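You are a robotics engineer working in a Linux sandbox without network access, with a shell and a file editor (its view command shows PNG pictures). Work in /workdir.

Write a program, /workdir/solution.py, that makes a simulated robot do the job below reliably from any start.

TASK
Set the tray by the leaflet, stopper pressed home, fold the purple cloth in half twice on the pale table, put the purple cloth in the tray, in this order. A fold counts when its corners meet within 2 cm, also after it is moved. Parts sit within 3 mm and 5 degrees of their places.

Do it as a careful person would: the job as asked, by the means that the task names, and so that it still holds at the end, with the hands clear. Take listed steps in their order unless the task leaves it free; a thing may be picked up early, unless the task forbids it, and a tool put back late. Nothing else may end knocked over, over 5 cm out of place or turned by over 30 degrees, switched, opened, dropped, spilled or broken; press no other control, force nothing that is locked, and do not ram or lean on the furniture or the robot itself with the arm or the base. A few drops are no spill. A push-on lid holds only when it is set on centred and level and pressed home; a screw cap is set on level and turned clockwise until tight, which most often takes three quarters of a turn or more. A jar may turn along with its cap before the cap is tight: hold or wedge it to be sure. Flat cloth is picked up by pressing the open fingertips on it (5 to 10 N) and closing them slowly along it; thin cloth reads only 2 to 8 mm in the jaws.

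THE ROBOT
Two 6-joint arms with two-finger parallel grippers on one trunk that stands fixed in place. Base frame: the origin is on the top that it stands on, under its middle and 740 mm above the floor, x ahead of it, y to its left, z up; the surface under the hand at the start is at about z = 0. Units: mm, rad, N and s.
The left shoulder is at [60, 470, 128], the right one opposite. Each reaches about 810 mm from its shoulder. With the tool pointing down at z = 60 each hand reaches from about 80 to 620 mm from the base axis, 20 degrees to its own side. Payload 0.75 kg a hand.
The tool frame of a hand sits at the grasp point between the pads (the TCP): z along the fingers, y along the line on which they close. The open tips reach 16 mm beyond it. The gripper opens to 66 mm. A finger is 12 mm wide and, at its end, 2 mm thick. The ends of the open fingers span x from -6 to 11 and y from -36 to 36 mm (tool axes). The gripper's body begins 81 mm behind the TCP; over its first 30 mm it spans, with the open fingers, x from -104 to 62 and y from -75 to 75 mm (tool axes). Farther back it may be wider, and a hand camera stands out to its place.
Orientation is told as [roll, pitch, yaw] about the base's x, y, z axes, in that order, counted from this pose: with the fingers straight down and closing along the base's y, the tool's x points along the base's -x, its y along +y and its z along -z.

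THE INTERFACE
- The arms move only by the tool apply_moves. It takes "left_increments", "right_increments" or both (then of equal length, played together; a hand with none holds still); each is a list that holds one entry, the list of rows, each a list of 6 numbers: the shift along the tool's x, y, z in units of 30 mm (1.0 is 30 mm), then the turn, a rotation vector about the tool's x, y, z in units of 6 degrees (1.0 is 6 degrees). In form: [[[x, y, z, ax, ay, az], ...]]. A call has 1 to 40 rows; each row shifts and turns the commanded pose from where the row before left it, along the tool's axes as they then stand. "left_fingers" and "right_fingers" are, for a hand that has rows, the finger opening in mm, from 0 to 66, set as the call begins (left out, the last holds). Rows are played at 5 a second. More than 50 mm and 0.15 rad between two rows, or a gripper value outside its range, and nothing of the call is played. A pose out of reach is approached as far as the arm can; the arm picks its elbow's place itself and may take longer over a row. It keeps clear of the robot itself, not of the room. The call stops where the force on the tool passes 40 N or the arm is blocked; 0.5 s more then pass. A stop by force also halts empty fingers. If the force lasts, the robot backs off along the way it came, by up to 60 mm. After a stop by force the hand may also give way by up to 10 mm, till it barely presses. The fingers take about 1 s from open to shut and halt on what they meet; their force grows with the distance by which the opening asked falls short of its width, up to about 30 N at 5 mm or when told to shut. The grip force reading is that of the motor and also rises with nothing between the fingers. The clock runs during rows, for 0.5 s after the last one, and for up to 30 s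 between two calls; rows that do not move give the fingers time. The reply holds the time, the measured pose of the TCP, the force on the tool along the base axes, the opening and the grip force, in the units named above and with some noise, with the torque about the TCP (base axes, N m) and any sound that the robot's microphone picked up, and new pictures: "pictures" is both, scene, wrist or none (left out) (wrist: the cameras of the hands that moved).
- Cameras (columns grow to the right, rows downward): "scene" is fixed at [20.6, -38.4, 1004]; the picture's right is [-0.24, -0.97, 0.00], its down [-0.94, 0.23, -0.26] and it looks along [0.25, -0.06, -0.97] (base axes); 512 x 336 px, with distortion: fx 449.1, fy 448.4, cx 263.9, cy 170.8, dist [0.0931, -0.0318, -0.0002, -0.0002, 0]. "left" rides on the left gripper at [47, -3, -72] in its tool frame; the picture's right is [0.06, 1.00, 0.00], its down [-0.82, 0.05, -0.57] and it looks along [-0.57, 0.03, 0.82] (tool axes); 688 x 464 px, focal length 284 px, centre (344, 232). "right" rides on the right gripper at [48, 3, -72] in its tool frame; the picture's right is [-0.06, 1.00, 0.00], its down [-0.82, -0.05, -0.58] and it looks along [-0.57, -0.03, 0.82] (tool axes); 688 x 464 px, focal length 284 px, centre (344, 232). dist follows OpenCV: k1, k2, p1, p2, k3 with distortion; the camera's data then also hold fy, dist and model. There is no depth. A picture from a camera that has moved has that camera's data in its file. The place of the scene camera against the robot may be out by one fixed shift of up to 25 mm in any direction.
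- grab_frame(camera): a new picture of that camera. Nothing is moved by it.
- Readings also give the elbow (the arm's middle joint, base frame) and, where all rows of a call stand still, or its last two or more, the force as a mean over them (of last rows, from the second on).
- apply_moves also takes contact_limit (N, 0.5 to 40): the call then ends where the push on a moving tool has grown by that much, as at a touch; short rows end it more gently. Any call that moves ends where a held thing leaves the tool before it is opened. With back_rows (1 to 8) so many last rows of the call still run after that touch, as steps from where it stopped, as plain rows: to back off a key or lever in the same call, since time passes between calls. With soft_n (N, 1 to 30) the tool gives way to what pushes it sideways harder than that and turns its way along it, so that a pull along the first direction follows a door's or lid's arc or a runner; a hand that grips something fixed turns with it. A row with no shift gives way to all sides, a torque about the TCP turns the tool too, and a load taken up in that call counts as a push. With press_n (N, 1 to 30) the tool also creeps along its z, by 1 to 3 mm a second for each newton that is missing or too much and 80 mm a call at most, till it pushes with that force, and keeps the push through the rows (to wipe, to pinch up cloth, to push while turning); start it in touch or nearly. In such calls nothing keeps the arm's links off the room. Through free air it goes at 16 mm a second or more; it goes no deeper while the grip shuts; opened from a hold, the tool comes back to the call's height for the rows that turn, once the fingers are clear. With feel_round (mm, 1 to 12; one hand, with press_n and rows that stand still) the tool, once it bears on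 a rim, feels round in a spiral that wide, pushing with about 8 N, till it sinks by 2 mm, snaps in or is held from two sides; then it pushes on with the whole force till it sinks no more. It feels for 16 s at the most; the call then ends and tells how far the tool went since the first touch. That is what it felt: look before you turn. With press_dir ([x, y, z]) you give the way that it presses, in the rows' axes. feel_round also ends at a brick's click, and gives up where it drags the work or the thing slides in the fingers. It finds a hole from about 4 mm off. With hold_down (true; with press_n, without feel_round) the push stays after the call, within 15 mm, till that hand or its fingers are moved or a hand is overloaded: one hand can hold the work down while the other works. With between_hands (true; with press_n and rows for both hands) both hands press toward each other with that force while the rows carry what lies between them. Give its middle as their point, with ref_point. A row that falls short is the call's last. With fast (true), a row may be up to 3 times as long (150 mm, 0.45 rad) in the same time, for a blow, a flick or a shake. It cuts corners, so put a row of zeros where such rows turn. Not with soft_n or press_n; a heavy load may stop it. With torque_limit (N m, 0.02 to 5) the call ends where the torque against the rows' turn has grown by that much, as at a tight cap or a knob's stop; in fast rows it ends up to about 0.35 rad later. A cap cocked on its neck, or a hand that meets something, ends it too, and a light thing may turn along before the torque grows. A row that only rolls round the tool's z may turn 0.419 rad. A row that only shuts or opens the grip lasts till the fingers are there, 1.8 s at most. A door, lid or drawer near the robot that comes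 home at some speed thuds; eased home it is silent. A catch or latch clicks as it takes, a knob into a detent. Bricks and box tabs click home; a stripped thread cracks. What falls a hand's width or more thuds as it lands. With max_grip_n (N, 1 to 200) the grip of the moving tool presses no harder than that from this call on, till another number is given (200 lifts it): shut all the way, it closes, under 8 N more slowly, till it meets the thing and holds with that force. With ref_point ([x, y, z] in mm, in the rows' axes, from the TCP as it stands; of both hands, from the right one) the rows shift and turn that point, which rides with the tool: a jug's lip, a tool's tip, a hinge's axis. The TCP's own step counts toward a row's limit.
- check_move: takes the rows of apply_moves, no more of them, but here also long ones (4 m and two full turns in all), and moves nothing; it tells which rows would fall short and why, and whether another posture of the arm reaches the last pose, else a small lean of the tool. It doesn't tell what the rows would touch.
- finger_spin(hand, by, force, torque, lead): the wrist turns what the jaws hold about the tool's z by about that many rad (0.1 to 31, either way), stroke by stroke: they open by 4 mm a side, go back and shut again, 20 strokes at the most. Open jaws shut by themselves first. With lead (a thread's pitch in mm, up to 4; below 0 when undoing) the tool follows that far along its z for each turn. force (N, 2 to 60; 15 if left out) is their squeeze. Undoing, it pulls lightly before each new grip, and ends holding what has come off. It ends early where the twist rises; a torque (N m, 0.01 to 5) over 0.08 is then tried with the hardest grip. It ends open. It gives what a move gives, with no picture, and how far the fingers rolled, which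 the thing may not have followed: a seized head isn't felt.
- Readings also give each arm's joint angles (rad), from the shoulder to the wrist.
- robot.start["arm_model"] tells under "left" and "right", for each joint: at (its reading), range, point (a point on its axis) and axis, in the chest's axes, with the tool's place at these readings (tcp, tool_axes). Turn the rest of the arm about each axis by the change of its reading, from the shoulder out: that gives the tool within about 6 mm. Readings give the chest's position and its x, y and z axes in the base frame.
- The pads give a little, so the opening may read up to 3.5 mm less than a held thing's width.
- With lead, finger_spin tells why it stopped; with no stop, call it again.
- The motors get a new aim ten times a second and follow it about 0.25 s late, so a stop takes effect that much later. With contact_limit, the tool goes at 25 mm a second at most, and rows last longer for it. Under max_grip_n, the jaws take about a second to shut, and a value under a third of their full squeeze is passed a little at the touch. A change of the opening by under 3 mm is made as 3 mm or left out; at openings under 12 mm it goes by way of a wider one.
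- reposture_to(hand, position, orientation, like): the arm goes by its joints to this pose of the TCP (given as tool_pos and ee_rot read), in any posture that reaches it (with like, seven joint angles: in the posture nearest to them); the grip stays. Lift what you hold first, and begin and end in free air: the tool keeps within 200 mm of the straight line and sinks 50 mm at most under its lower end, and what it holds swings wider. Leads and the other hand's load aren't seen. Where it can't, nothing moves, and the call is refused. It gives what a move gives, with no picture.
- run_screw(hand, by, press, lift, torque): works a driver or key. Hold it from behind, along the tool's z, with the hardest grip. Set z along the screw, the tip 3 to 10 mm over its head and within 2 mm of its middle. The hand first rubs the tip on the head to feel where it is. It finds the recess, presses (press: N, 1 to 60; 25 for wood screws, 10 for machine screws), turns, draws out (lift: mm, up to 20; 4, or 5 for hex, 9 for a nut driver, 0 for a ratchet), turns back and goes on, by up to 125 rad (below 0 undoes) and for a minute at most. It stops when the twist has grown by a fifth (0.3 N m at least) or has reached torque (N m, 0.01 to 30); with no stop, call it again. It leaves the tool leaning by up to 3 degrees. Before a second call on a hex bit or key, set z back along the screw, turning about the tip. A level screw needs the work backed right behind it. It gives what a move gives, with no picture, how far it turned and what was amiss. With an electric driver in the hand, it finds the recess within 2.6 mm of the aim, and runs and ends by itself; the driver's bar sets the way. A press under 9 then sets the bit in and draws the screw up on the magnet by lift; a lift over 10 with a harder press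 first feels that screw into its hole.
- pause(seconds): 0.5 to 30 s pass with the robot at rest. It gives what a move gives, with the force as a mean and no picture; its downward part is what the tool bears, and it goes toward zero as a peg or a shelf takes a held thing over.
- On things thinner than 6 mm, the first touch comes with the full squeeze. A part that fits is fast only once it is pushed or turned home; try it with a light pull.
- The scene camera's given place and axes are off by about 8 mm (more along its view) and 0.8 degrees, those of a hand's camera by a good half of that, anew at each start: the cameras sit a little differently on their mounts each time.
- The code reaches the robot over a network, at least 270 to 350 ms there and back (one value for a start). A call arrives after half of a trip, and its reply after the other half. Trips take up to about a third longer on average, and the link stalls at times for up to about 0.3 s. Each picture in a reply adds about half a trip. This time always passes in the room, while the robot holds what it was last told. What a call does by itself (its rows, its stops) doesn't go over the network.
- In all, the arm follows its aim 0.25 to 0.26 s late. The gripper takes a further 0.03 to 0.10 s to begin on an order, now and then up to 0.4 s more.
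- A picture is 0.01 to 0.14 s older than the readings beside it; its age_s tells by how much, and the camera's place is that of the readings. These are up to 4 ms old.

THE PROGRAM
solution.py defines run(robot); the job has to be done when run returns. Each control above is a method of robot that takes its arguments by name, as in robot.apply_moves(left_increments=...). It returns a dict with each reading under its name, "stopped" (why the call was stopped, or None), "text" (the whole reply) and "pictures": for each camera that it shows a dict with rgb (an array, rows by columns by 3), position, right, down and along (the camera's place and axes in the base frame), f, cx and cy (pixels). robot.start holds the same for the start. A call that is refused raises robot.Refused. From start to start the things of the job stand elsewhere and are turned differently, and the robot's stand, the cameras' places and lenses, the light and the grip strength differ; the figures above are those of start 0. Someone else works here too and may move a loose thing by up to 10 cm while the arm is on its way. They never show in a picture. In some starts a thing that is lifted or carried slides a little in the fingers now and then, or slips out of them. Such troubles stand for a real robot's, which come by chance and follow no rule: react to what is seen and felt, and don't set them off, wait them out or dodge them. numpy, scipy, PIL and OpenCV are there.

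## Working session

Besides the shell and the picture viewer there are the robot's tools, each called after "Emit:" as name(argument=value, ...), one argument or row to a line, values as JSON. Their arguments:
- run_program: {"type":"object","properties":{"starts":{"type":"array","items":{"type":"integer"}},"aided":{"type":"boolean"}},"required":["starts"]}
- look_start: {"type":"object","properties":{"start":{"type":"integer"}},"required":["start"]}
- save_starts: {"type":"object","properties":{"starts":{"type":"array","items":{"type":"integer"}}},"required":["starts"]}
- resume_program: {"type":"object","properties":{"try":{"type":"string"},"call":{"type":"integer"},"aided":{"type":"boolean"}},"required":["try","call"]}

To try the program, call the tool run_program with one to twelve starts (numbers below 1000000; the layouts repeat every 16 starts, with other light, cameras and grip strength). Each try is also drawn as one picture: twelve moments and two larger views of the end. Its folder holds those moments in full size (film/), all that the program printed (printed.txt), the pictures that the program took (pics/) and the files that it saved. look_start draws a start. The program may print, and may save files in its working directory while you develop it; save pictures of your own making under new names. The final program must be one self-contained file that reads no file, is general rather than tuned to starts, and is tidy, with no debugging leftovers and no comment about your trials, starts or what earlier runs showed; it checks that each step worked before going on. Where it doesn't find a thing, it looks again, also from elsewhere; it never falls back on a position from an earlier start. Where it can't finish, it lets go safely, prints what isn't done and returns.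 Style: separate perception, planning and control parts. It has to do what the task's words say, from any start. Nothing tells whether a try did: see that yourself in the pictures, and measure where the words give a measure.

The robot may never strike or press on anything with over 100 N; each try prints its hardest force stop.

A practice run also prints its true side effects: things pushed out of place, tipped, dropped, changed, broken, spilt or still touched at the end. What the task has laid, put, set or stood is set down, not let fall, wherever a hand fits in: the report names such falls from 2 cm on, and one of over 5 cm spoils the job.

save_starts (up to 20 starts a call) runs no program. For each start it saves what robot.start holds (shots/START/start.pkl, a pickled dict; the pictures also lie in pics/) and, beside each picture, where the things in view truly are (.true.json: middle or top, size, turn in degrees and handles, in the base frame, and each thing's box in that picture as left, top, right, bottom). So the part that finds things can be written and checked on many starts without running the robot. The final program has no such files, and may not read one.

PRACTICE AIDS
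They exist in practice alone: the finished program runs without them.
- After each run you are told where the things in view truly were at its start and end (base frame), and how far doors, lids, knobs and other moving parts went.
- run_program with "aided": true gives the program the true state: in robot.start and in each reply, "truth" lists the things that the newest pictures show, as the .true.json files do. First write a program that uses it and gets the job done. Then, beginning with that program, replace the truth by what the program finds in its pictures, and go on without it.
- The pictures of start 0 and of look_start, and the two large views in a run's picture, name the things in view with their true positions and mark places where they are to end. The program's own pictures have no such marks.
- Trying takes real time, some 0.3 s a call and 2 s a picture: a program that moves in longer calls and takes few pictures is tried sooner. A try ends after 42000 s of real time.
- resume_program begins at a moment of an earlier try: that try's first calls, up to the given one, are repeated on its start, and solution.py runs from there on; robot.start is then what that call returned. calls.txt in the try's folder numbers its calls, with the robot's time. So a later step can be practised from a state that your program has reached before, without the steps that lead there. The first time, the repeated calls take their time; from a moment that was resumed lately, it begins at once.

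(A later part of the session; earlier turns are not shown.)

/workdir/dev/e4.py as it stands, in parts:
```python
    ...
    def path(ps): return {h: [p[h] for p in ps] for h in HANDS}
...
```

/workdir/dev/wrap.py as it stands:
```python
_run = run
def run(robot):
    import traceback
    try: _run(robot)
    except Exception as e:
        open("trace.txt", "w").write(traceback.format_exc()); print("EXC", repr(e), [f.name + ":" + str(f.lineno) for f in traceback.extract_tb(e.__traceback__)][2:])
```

```bash
cd /workdir && python3 - <<'E'
import cv2,glob,numpy as np
R='/workdir/runs/107_start207/'
fs=sorted(glob.glob(R+'d*_Tover.png')+glob.glob(R+'d*_Tpair.png')+glob.glob(R+'d*_Tline.png'))
print(len(fs)); ims=[]
for f in fs[:24]:
    im=cv2.resize(cv2.imread(f)[60:,50:],None,fx=.5,fy=.5,interpolation=cv2.INTER_AREA); cv2.putText(im,f.split('/')[-1][:-4],(5,15),0,.5,(255,255,255),1); ims.append(im)
cv2.imwrite('/workdir/v/a.png',np.vstack([np.hstack(ims[i:i+4]) for i in range(0,24,4)]))
E
grep -h HEIGHT runs/107_start{206,198,197,196,193}/log.txt | cut -c1-130
```

```text
37
296 t=771 HEIGHT 0.691 10.5 False cloth (119 -33 2) (119 -37 2) (417 -35 1) (416 -32 1) open 0.5 top 15
297 t=776 HEIGHT 3.29 inf False cloth (119 -33 2) (119 -37 2) (417 -35 1) (416 -32 1) open 0.5 top 15
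428 t=1163 HEIGHT 2.69 11.3 False cloth (119 -19 12) (118 -12 1) (415 -39 1) (403 -35 4) open 0.48 top 25
429 t=1169 HEIGHT 13.4 inf True cloth (119 -19 12) (118 -12 1) (415 -39 1) (403 -35 4) open 0.48 top 25
440 t=1202 HEIGHT 12.8 pressed False cloth (119 -21 10) (118 -13 1) (415 -39 1) (403 -35 4) open 0.48 top 24
451 t=1235 HEIGHT 13.3 pressed True cloth (119 -22 11) (118 -14 1) (415 -39 1) (403 -35 4) open 0.49 top 24
730 t=2068 HEIGHT 4.32 13.1 False cloth (419 -28 1) (414 -28 6) (126 -35 16) (129 -27 9) open 0.48 top 26
731 t=2074 HEIGHT 18.5 inf False cloth (419 -28 1) (414 -28 6) (126 -35 16) (129 -27 9) open 0.48 top 26
742 t=2105 HEIGHT 13.7 pressed False cloth (419 -28 1) (414 -28 6) (124 -37 9) (126 -29 5) open 0.48 top 26
753 t=2138 HEIGHT 14.2 pressed False cloth (419 -28 1) (414 -28 6) (123 -37 9) (126 -29 5) open 0.48 top 26
384 t=992 HEIGHT 13.3 11 True cloth (122 -12 14) (127 -11 1) (421 -17 2) (405 -5 23) open 0.52 top 23
700 t=1878 HEIGHT 17.9 12.7 False cloth (123 -12 9) (127 -16 6) (414 -16 18) (414 -11 15) open 0.49 top 18
709 t=1906 HEIGHT 14.7 pressed False cloth (123 -12 9) (127 -16 6) (416 -17 13) (416 -14 12) open 0.49 top 17
717 t=1933 HEIGHT 15.1 pressed True cloth (123 -12 9) (127 -16 6) (416 -17 14) (416 -14 12) open 0.49 top 17
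818 t=2222 HEIGHT 8.83 13.4 False cloth (411 -18 1) (406 -19 11) (116 4 3) (117 2 1) open 0.5 top 16
827 t=2250 HEIGHT 7.66 pressed False cloth (411 -18 1) (406 -19 10) (116 4 3) (117 2 1) open 0.5 top 16
828 t=2255 HEIGHT 7.29 inf False cloth (411 -18 1) (406 -19 10) (116 4 3) (117 2 1) open 0.5 top 16
839 t=2287 HEIGHT 5.1 pressed False cloth (411 -18 1) (406 -19 10) (115 6 3) (117 4 1) open 0.5 top 15
865 t=2370 HEIGHT 7.1 inf False cloth (188 -78 3) (216 -68 1) (186 -63 9) (185 -68 1) open 0.27 top 14
345 t=937 HEIGHT 2.16 10.9 False cloth (424 -31 4) (420 -36 1) (126 -39 3) (139 -51 22) open 0.5 top 22
346 t=942 HEIGHT 12.4 inf True cloth (424 -31 4) (420 -36 1) (126 -39 3) (139 -51 22) open 0.5 top 22
357 t=976 HEIGHT 11.4 pressed True cloth (424 -31 4) (420 -36 1) (127 -38 3) (134 -43 17) open 0.5 top 17
367 t=1010 HEIGHT 11 pressed True cloth (424 -31 4) (420 -36 1) (127 -38 3) (134 -43 17) open 0.51 top 17
394 t=1097 HEIGHT 12.5 inf True cloth (182 23 2) (177 13 1) (180 28 5) (189 23 19) open 0.26 top 19
401 t=1124 HEIGHT 11.7 pressed True cloth (182 23 2) (177 13 1) (179 28 4) (188 23 18) open 0.26 top 18
315 t=850 HEIGHT 3.47 10.7 False cloth (422 -46 2) (413 -35 1) (117 -50 1) (126 -52 1) open 0.5 top 18
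316 t=855 HEIGHT 2.02 inf False cloth (422 -46 2) (413 -35 1) (117 -50 1) (126 -52 1) open 0.5 top 18
341 t=938 HEIGHT 4.08 inf False cloth (177 26 1) (195 41 1) (183 36 2) (178 28 1) open 0.27 top 33
735 t=2141 HEIGHT 8.14 13.3 False cloth (118 -55 22) (128 -69 9) (407 -24 5) (402 -20 5) open 0.5 top 22
744 t=2170 HEIGHT 6.58 pressed False cloth (118 -55 22) (128 -69 9) (408 -24 4) (402 -21 3) open 0.5 top 22
745 t=2175 HEIGHT 20.5 inf False cloth (118 -55 22) (128 -69 9) (408 -24 4) (402 -21 3) open 0.5 top 22
754 t=2206 HEIGHT 8.76 pressed False cloth (116 -51 9) (130 -65 4) (408 -24 4) (402 -21 3) open 0.5 top 12
779 t=2289 HEIGHT 14.2 inf False cloth (185 32 15) (189 13 8) (176 31 1) (186 34 1) open 0.27 top 21
786 t=2315 HEIGHT 10.9 pressed False cloth (185 32 13) (189 14 8) (177 31 1) (186 33 1) open 0.27 top 22
552 t=1538 HEIGHT 9.91 12.1 False cloth (125 -31 10) (134 -18 11) (421 -21 1) (411 -20 12) open 0.5 top 15
561 t=1567 HEIGHT 7.92 pressed False cloth (126 -31 10) (134 -18 11) (422 -20 1) (414 -20 10) open 0.5 top 15
562 t=1572 HEIGHT 13.7 inf False cloth (126 -31 10) (134 -18 11) (422 -20 1) (414 -20 10) open 0.5 top 15
571 t=1601 HEIGHT 6.21 pressed False cloth (125 -31 1) (138 -15 6) (422 -20 1) (414 -20 10) open 0.5 top 15
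677 t=1925 HEIGHT 7.96 12.8 False cloth (125 -27 14) (134 -26 12) (422 -27 3) (409 -24 11) open 0.49 top 15
687 t=1954 HEIGHT 5.3 pressed False cloth (125 -28 14) (134 -26 12) (423 -26 1) (407 -26 9) open 0.5 top 15
688 t=1959 HEIGHT 15.4 inf False cloth (125 -28 14) (134 -26 12) (423 -26 1) (407 -26 9) open 0.5 top 15
697 t=1988 HEIGHT 7.85 pressed False cloth (126 -30 5) (129 -30 4) (423 -26 1) (407 -26 9) open 0.5 top 13
722 t=2072 HEIGHT 10.5 inf False cloth (178 -73 10) (174 -70 13) (173 -78 4) (187 -77 5) open 0.26 top 16
```

View /workdir/v/a.png

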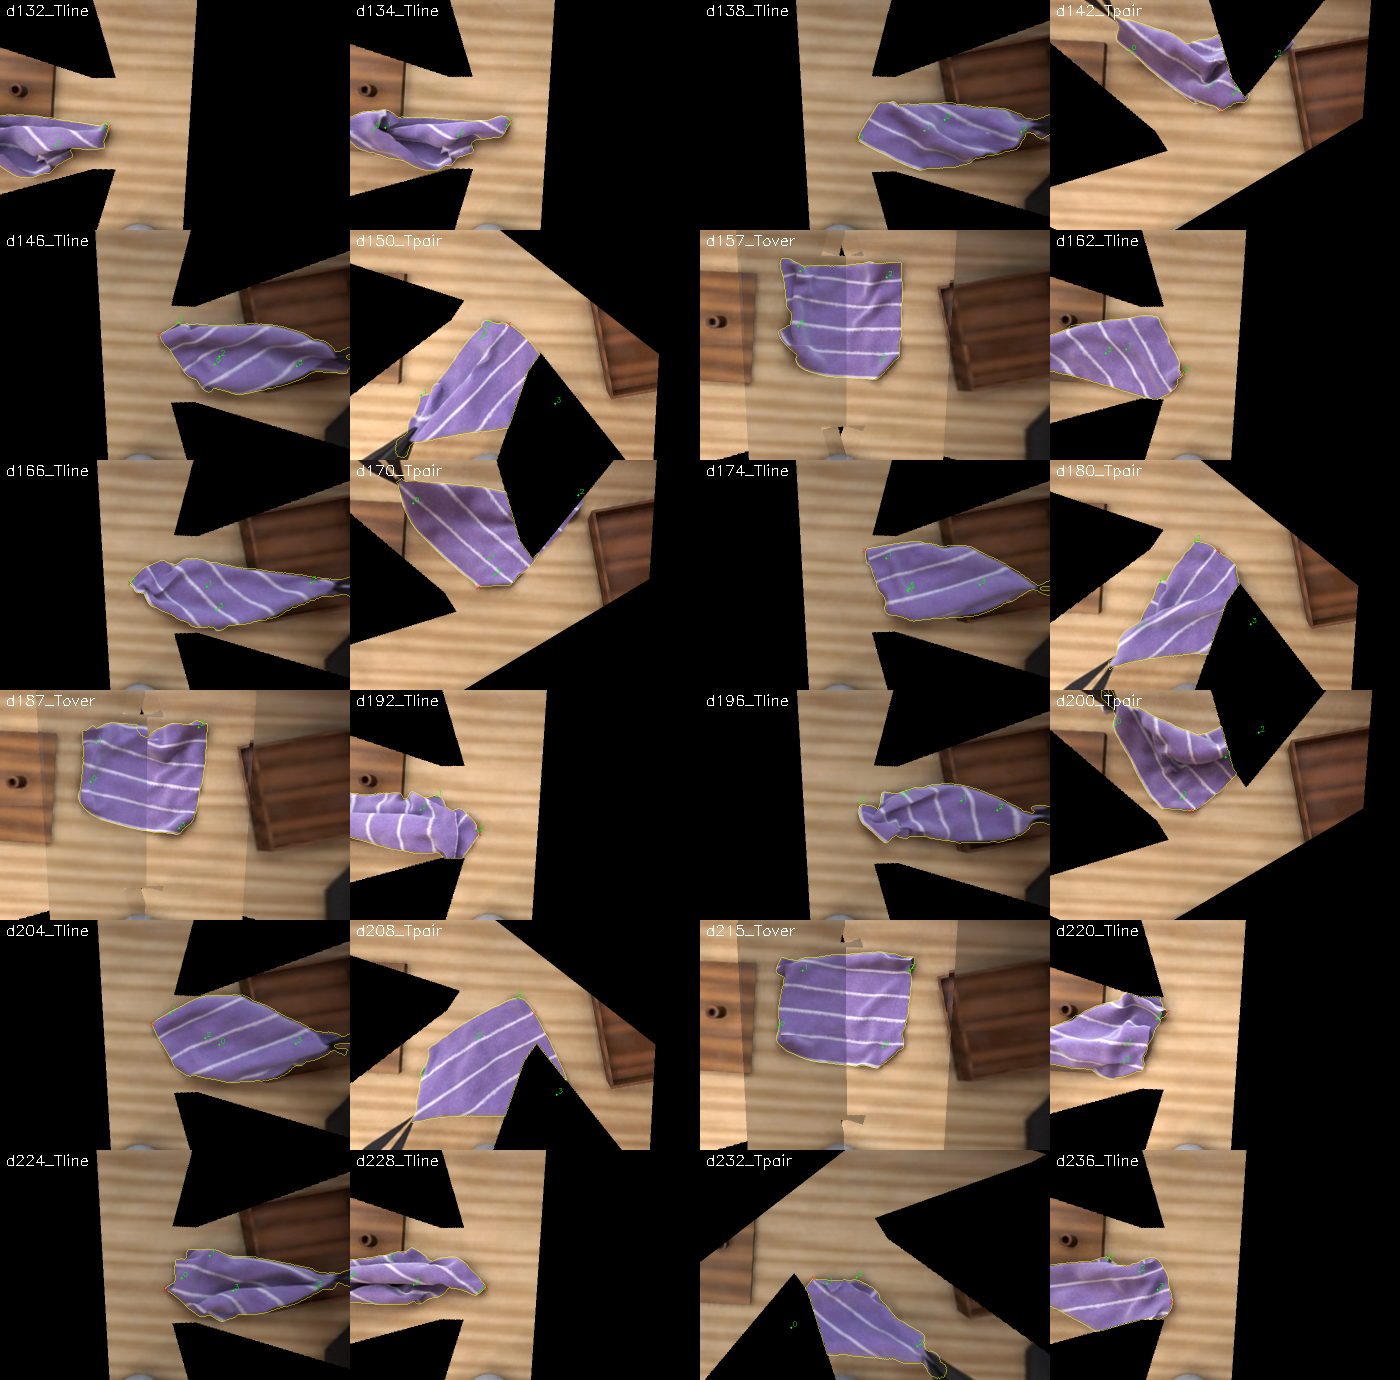

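```bash
cd /workdir && for d in runs/*_start*; do n=${d##*start}; r=${d#runs/}; r=${r%%_*}; if [ $((n % 16)) = 15 ] && [ $((10#$r)) -ge 60 ]; then python3 dev/s2.py ${d#runs/} 2>/dev/null| sed 's/tip([^)]*)\//t/g; s/stroke/st/g; s/LAY0/A/g; s/@[0-9]* O/ O/g' | cut -c1-330; fi; done; grep -n "pinch\|plan\|SPREAD\| line " runs/107_start207/log.txt | head -30 | cut -c1-200
```

```text
== 064_start95 tray 258 t=629
 268 t=664  L3:331 P273shh= A O(234x286 10,-1) st O(234x286 11,-0) A O(239x292 2,6) LAY1@362 S1@368(ex 6,-4 sup 0.86 c4 s3.3 T6/6/298) LAY2@394 S2@399(ex 6,4 sup 0.938 c8 s2.8 T5/9/19) scoop0 S2@426(ex 7,4 sup 0.953 c7 s2.5 T7/10/18) scoop0 S2@450(ex 6,4 sup 0.951 c6 s2.4 T7/10/19) scoop0 S2@472(ex 6,4 sup 0.946 c7 s2.8 T7/10/19
 472 t=1184  R0:391 P219sht [stop stopped in row 4 (right h] R1:310 P297mhh= A@549
 555 t=1414  L2:301 R0:293 P191sthx R3:231 R3:250 L1:275 P236mht L0:277 P238stt L1:336 P262mthx L2:276 P290mhhx L1:336 P223mth= A O(245x282 36,2) A O(240x310 21,30)
== 078_start95 S2@None(ex 6,4 sup 0.938 c8 s2.8 T5/9/19)
== 079_start95 S2@None(ex 6,4 sup 0.938 c8 s2.8 T5/9/19)
== 080_start95 S2@None(ex 6,4 sup 0.938 c8 s2.8 T5/9/19)
== 081_start95 S2@None(ex 6,4 sup 0.938 c8 s2.8 T5/9/19)
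== 104_start175 tray 241 t=572
 251 t=607  R2:360 P248sth= A O(237x290 33,12) st st t(-67,-0,1) t(-6,-12,1) O(234x288 35,8) A O(232x292 0,10) O(232x292 2,11) A- O(240x294 38,2) st st t(-19,1,27) grab1.5>(-8,0,19) O(239x293 12,2) A- O(234x292 -2,7) A O(244x290 3,3) A O(245x294 4,7) LAY1@483 S1@489(ex 8,-4 sup 0.901 c8 s3.3 T9/14/299) H1.13/9 H11.4/9 H9.2/7 LAY
 524 t=1329  R2:239 R2:314 P207stt R2:311 P207sthx [stop stopped in row 6 (right h] R1:305 P229sht R2:276 R2:302 P199sht R3:262 R3:290 P216mhhx R0:230 R0:262 L3:295 P202sth= L2:368 P260mhh= A O(226x288 2,16) st t(-27,1,1) O(225x286 1,17) A O(243x291 24,2) st t(-40,4,3) O(243x291 26,2) A-@873
== 107_start207 tray 255 t=606
 265 t=642  L0:254 L0:267 R2:295 P250sht R3:295 P224mth= A O(231x293 89,31)
 357 t=936  L0:304 R2:351 P232sht R3:296 P243mhh= A O(216x283 39,65)
 458 t=1208  L0:295 R2:296 P198stt R3:306 P279mhh= A O(229x255 24,32)
 550 t=1470  L0:281 R2:284 L0:304 P206mtt L1:281 R3:269 R3:268 P167mhhx R0:247 R0:270 L3:247 L3:244 R0:330 P236stt R1:248 R1:242 L2:282 P240mht !no two corners of the cloth can be found!
5:9 t=29 plan flask (right -2.57 36 False -3.53 [0.3 -0.1 -1.0] [150 40 17.7] 1.57)
6:15 t=78 pinch (left) 40 (([1.1 -0.3 1.6] 12.1)) 3.9 (1.5) (1.5)
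12:29 t=126 plan flask (right -2.21 36 False -3.53 [0.3 -0.1 -1.0] [130 -100 17.7] 1.57)
20:54 t=207 plan flask (right -2.82 36 False 0.872 [0.4 0.5 -0.7] [130 -40 36] 0)
28:75 t=263 plan flask (right -0.0745 36 False 1.31 [0.0 0.0 -1.0] [377 -452 44] 0)
49:135 t=366 plan stopper (left -0.533 25 False -0.785 [0.0 -0.0 -1.0] [130 -40 11.0] 0)
57:160 t=413 plan stopper (right -0.568 25 False -4.19 [0.0 0.0 -1.0] [378 -453 80] 0)
70:200 t=495 plan bowl (left -0.104 57.5 False -1.05 [-0.0 -0.0 -1.0] [130 -40 21.0] 0)
78:223 t=538 plan bowl (right -0.124 57.5 False 1.31 [0.0 0.0 -1.0] [282 -470 29.0] 0)
94:265 t=642 SPREAD 1 left [375 13.5] True 89 cloth (377 15 1) (356 21 1) (245 -39 4) (234 52 1) open 0.19 top 70
95:277 t=669 pinch (left) 40 (([0.4 -1.6 0.7] 5.2)) 4 (1.8) (1.8)
98:280 t=688 line left 254 cloth (241 321 38) (243 299 61) (242 75 1) (207 169 9) open 0.25 top 94
101:284 t=708 line left 267 cloth (241 232 39) (244 209 61) (250 -34 1) (228 63 1) open 0.22 top 94
102:295 t=732 pinch (right) 40 (([0.4 -0.3 0.6] 7.7)) 4.5 (2.4) (2.4)
105:298 t=750 line right 295 cloth (218 -36 5) (238 -169 5) (236 -363 20) (260 -210 14) open 0.33 top 70
107:306 t=768 pinch (left) 40 (([-0.3 1.3 1.0] 14.1)) 8.1 (2.4) (2.1)
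112:321 t=816 pinch (right) 40 (([1.3 0.8 0.7] 9.5)) 8.2 (3.3) (1.8)
115:324 t=835 line right 295 cloth (231 -150 1) (315 -76 6) (246 -159 3) (227 -314 9) open 0.31 top 62
117:335 t=859 pinch (left) 40 (([-0.0 -1.6 1.4] 10.8)) 8.1 (3.9) (2.1)
122:349 t=902 pinch (right) 40 (([0.4 1.1 0.0] 12.8)) 8.2 (2.4) (2.4)
129:357 t=936 SPREAD 1 left [227 80] True 89 cloth (307 83 1) (417 79 3) (405 -94 14) (238 -81 1) open 0.59 top 36
130:364 t=953 pinch (left) 40 (([-1.0 -0.7 0.9] 13.2)) 4 (1.8) (1.8)
133:367 t=970 line left 304 cloth (226 309 1) (261 127 1) (213 13 1) (253 168 1) open 0.37 top 63
134:380 t=998 pinch (right) 40 (([1.8 1.0 0.3] 13.6)) 8.2 (2.1) (2.1)
137:383 t=1016 line right 351 cloth (252 21 1) (246 -134 5) (254 -342 46) (201 -155 1) open 0.35 top 67
139:394 t=1034 pinch (left) 40 (([-0.7 -1.8 0.9] 11.5)) 4 (1.8) (1.8)
144:412 t=1085 pinch (right) 40 (([1.7 1.6 0.7] 8.2)) 8.1 (1.8) (1.8)
147:415 t=1104 line right 296 cloth (238 -136 1) (303 -93 1) (242 -138 1) (250 -280 9) open 0.34 top 63
149:424 t=1122 pinch (left) 40 (([-0.2 0.0 1.5] 6.5)) 4 (0) (0)
150:433 t=1137 pinch (left) 44 (([-1.9 0.3 1.3] 13.4)) 4.4 (6.3) (2.1)
```

```bash
cd /workdir && cat > dev/f2.py <<'E'
import glob,re,os,numpy as np,sys
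rows=[]
for d in sorted(glob.glob('/workdir/runs/*_start*')):
    r=int(d.split('/')[-1][:3])
    if r not in (86,90,104,106,107,108) or not os.path.exists(d+'/log.txt'): continue
    last=before=None; H=[]; s1=''; armed=False
    for l in open(d+'/log.txt'):
        w=l.split()
        if len(w)<4: continue
        c=np.array([[int(v) for v in m] for m in re.findall(r'\((-?\d+) (-?\d+) (-?\d+)\)',l)])
        br=[[float(x) for x in b.split()] for b in re.findall(r'\[([-\d. ]+)\]',l)]
        if w[2] in('overview','HEIGHT') and len(c)==4: last=c
        if w[2]=='sheet' and w[3]=='1': H=[]; s1=f"ex {br[1][0]:.0f},{br[1][1]:.0f} c {' '.join('%.0f'%x for x in br[2])}"
        if w[2]=='HEIGHT': H.append(w[3]+('p' if w[4]=='pressed' else ''))
        if w[2]=='laid' and w[3]=='2': before=last; armed=True
        if w[2]=='sheet' and w[3]=='2' and armed and before is not None:
            armed=False; c=last; o=np.argsort(-before[:,0]); far=sorted(o[:2],key=lambda k:before[k,2]); near=sorted(o[2:],key=lambda k:before[k,2]); k=far+near
            m=np.median(c,axis=0); D=np.linalg.norm(c[:,None]-c,axis=2).max()
            f=lambda v:'(%3d %3d %2d)'%tuple(v)
            rows.append((D,f"{d.split('/')[-1][:3]}_{d[-3:]}@{w[0]:4} T{D:3.0f} far {f([*(before[far[1]]-before[far[0]])[:2],before[far[1],2]])}/{before[far[0],2]} near {f([*(before[near[1]]-before[near[0]])[:2],before[near[1],2]])}/{before[near[0],2]} -> {''.join(f([*(c[i]-m)[:2],c[i,2]]) for i in k)} | {s1} H {' '.join(H)} | ex {br[1][0]:.0f},{br[1][1]:.0f} sup {l.split(']')[2].split()[1]}"))
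for r in sorted(rows): print(r[1])
E
python3 dev/f2.py
```

```text
104_174@389  T 10 far (  0  -3  1)/1 near (  2  -1  2)/1 -> ( -2   5  1)(  6   0  1)( -4   0  2)(  2   0  4) | ex 6,-2 c -1 -0 5 2 H 1.37 3.59 | ex 5,1 sup 0.914
106_185@317  T 12 far (  1  -4  2)/1 near (  1  -2  6)/3 -> (  0   2  1)(  6  -5  1)( -2   1  5)(  0  -1  7) | ex 6,-1 c -2 1 7 4 H -1.01 5.92 | ex 4,5 sup 0.952
104_162@608  T 12 far (  0  -4  5)/4 near ( -3  -4  6)/3 -> (  0   3  1)(  8  -4  1)( -1   1  7)(  0  -1  8) | ex 6,-1 c -1 -1 6 4 H 5.74 7.33 5.89p | ex 6,2 sup 0.96
090_152@277  T 12 far ( -2   1  3)/1 near ( -4  -5  7)/5 -> ( -1  -1  2)(  7  -3  1)(  0   5  6)(  0   1  6) | ex 10,-0 c -1 -2 5 2 H  | ex 6,4 sup 0.977
107_205@914  T 13 far (  0  -1  1)/1 near (  0  -7  7)/1 -> ( -1   0  4)(  8  -3  2)( -2   4  5)(  1   0 11) | ex 8,-1 c -2 1 11 4 H 1.21 9.68 8.15p | ex 5,4 sup 0.94
107_200@309  T 14 far ( -3   2  5)/1 near (  0  -5  9)/1 -> ( -2   0  2)(  8  -3  1)( -4   3  2)(  2   0 10) | ex 8,-0 c -2 -0 8 5 H 3.53 10.9 9.53p | ex 6,4 sup 0.96
090_144@344  T 14 far ( -3  -6 14)/1 near ( -1   2  1)/1 -> ( -3  -2  1)( 10  -3  1)( -1   2  1)(  1   6  2) | ex 6,-1 c 4 4 8 -1 H  | ex 6,2 sup 0.871
086_102@222  T 15 far (  3  -1  3)/2 near (  7 -12  8)/1 -> ( -3   1  1)(  8  -4  1)( -4   2  7)(  3  -1 12) | ex 9,-8 c -1 0 9 3 H  | ex 8,2 sup 0.9
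107_203@375  T 15 far ( -6   2  2)/1 near (  0   0  6)/5 -> ( -4   0  3)(  8  -2  1)( -3   2 10)(  3   0  8) | ex 8,-2 c 12 1 6 6 H -0.513 5.34 | ex 7,2 sup 0.955
090_157@299  T 15 far ( -5   0 15)/1 near ( -3  -6  2)/1 -> (  0   0  2)( 10  -4  1)( -2   4  3)(  0   0  5) | ex 8,-3 c -3 -2 3 7 H  | ex 6,2 sup 0.965
106_179@1057 T 15 far (  3 -11  5)/1 near (  8   2  8)/1 -> ( -3   6  2)(  2  -3  1)( -2  -2  1)(  4   2 14) | ex 7,-3 c 0 -1 5 8 H 8.97 7.79p 4.41 | ex 5,1 sup 0.923
107_193@720  T 17 far (-16   0  9)/1 near ( -3   0  5)/4 -> ( -3  -3  4)( 11  -2  5)( -2   5 13)(  2   2 10) | ex 8,-4 c 2 1 13 3 H 7.96 5.3p 15.4 7.85p | ex 7,-0 sup 0.943
106_186@366  T 17 far (  6  -3  2)/1 near ( -2   3  2)/2 -> ( -1   8  1)( 11  -2  1)(  1  -1  2)( -4   1  3) | ex 5,-5 c 1 0 4 3 H 2.72 1.02 | ex 6,-2 sup 0.924
107_204@292  T 17 far ( -4   4  5)/5 near ( -3   2  5)/3 -> ( -2  -2  1)(  8   3  1)( -4  -6  8)(  2   2  6) | ex 10,-4 c 5 3 -1 1 H 5.47 5.92 | ex 8,-0 sup 0.937
107_194@553  T 17 far ( -5  -2  2)/1 near (  0  -2  6)/1 -> ( -1  -3  4)( 10  -4  1)( -4   6  2)(  1   3 11) | ex 6,-4 c -1 -0 4 5 H 3.86 10 6.54p | ex 7,2 sup 0.95
107_206@320  T 17 far ( -1   3  1)/1 near (  0   4  2)/2 -> (  8   1  1)( -5   9  1)(  5  -4  4)( -5  -1  2) | ex 5,-3 c 1 1 4 4 H 0.691 3.29 | ex 9,2 sup 0.785
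090_140@276  T 18 far (  5   2 16)/1 near (  7  13  7)/1 -> ( -3  -7  3)(  3   2  1)( -3  -2  3)(  8   6  6) | ex 8,-5 c 10 8 4 -2 H  | ex 8,-0 sup 0.889
090_129@400  T 19 far (-11  -5  9)/9 near ( -4   0  1)/1 -> ( -1   1  1)( 11  -5  9)( -4   4  6)(  1  -1 10) | ex 10,-6 c 1 -1 6 9 H  | ex 7,0 sup 0.932
106_180@936  T 21 far ( 15  17  4)/1 near ( -4  -3  1)/1 -> (  4 -14  7)(  1   5  1)( -1  -1  5)( -9   1  1) | ex 10,-2 c 6 6 1 0 H 11.4 9.12p 3.57 | ex 8,0 sup 0.875
107_196@777  T 23 far (  6  -3  4)/3 near (-14  14  9)/4 -> (  0   2  1)( -9   0  1)(  3 -18  8)(  0   0 15) | ex 10,-3 c 7 5 2 2 H 8.14 6.58p 20.5 8.76p | ex 8,0 sup 0.95
107_196@339  T 23 far (  9 -11  2)/1 near ( -9   2  1)/1 -> ( 14   9  1)( -3  -6  1)( -2  -4  1)(  2   4  2) | ex 10,-2 c 7 2 1 1 H 3.47 2.02 | ex 6,1 sup 0.897
107_197@392  T 24 far (  4   5  4)/1 near (  7  -5 17)/3 -> ( -4 -10  1)(  1   0  2)( -1   5  5)(  8   0 19) | ex 5,0 c 5 3 -1 0 H 2.16 12.4 11.4p 11p | ex 6,4 sup 0.9
106_176@412  T 30 far (-12 -13  7)/4 near (  5  -5 11)/1 -> (  6   0  2)(  3 -10  4)(-10   6  5)( -3   0 30) | ex 8,-1 c 8 3 -1 2 H 5.29 12.5 8.07p | ex 8,0 sup 0.81
107_198@863  T 31 far ( -5  -1 10)/1 near ( -2   2  3)/1 -> (  1 -10  3)( 29   0  1)( -2   0  1)( -1   5  9) | ex 8,-2 c 0 -0 6 6 H 8.83 7.66p 7.29 5.1p | ex 4,6 sup 0.828
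106_180@733  T 32 far (-14   1  4)/1 near ( -7   2  1)/1 -> ( -2   3  1)( 17  12  6)( -3 -10  1)(  2  -3  2) | ex 12,-3 c 5 4 1 -1 H 5.25 3.46 | ex 10,0 sup 0.809
107_193@594  T 34 far ( -8   0 10)/1 near ( 13  16  6)/1 -> (-11   0  2)( 17 -11  3)( -1   0  6)(  1  18 12) | ex 6,-4 c 0 3 12 5 H 9.91 7.92p 13.7 6.21p | ex 10,-2 sup 0.822
107_199@378  T 36 far (-12  -2  1)/1 near ( -9  14  3)/1 -> (  3  -5  3)( 27 -13  5)( -3   5  1)( -4   5  5) | ex 10,-0 c 2 12 10 7 H 1.77 7.32 3.78p | ex 9,2 sup 0.791
107_205@757  T 38 far ( -3  13  1)/1 near (  7  -5  7)/1 -> ( 12 -12  6)(  3  15  1)(-20   6  2)( -3  -6  6) | ex 6,-7 c -2 -0 6 3 H 1.12 7.6 5.58p | ex 18,-0 sup 0.75
104_175@524  T 40 far (-14  -2  1)/1 near ( -3  -3  7)/1 -> (-30  20  2)(  4   0  1)( -1  -1  1)(  1   0  9) | ex 8,-4 c -0 1 7 8 H 1.13 11.4 9.2p | ex 17,1 sup 0.751
106_180@601  T 48 far (-17  11  1)/1 near ( -7  12  1)/1 -> (-30 -24  7)(  3   5  4)( -2  -5  2)(  2  11  1) | ex 8,-6 c 12 10 5 -2 H 4.7 5.1 | ex 23,6 sup 0.628
107_205@601  T115 far ( -1  -4  2)/1 near ( -6  -2  1)/1 -> ( 18  33  1)(  1 -41  2)(-32  69  2)( -1 -33  1) | ex 7,-0 c -1 2 4 3 H 1.33 3.53 | ex 20,27 sup 0.57
104_167@647  T116 far ( 10   2  5)/2 near ( -7   2  3)/1 -> (  1 -33  6)( 23  33  1)(-36  66  4)( -1 -44  6) | ex 8,-3 c 3 2 6 7 H 4.71 7.26 5.17p | ex 2,24 sup 0.521
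```

```bash
cd /workdir && ls src && wc -l src/* && grep -n "PATIENCE" src/* make.py && cat make.py
```

```text
10_geometry.py
20_calibration.py
25_parts_seeing.py
30_cloth_seeing.py
40_planning.py
45_cloth_planning.py
60_control.py
65_crew.py
70_tray_work.py
75_cloth_work.py
85_dev.py
86_common.py
90_main.py
   187 src/10_geometry.py
   297 src/20_calibration.py
   391 src/25_parts_seeing.py
   270 src/30_cloth_seeing.py
   282 src/40_planning.py
   307 src/45_cloth_planning.py
   245 src/60_control.py
   141 src/65_crew.py
   353 src/70_tray_work.py
   624 src/75_cloth_work.py
    74 src/85_dev.py
    18 src/86_common.py
    39 src/90_main.py
  3228 total
src/75_cloth_work.py:5:PATIENCE = 6000.0   # the time after which the cloth is not spread anew
src/75_cloth_work.py:41:        return float(ramp(self.rig.reply["clock"], 0, PATIENCE))
"""usage: make.py light|final"""
import sys, glob, re, py_compile
final = sys.argv[1] == "final"
files = [f for f in sorted(glob.glob('/workdir/src/*.py')) if not (final and '/8' in f[12:])]
text = "".join(open(f).read().rstrip("\n") + "\n\n\n" for f in files)
out = []
for line in text.split("\n"):
    if line.rstrip().endswith("#D"):
        if final: continue
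        line = re.sub(r'keep\(self\.rig\.look\([^)]*\), "\w+"\)', 'pass', line)
        line = re.sub(r'; rest > 1 and scene\(.*\)', '', line)
    out.append(line)
text = re.sub(r"\n{4,}", "\n\n\n", "\n".join(out)).rstrip("\n") + "\n"
if not final: text += open('/workdir/dev/wrap.py').read()
open('/workdir/solution.py', 'w').write(text); py_compile.compile('/workdir/solution.py', doraise=True)
print(len(text.split("\n")), "lines")
```

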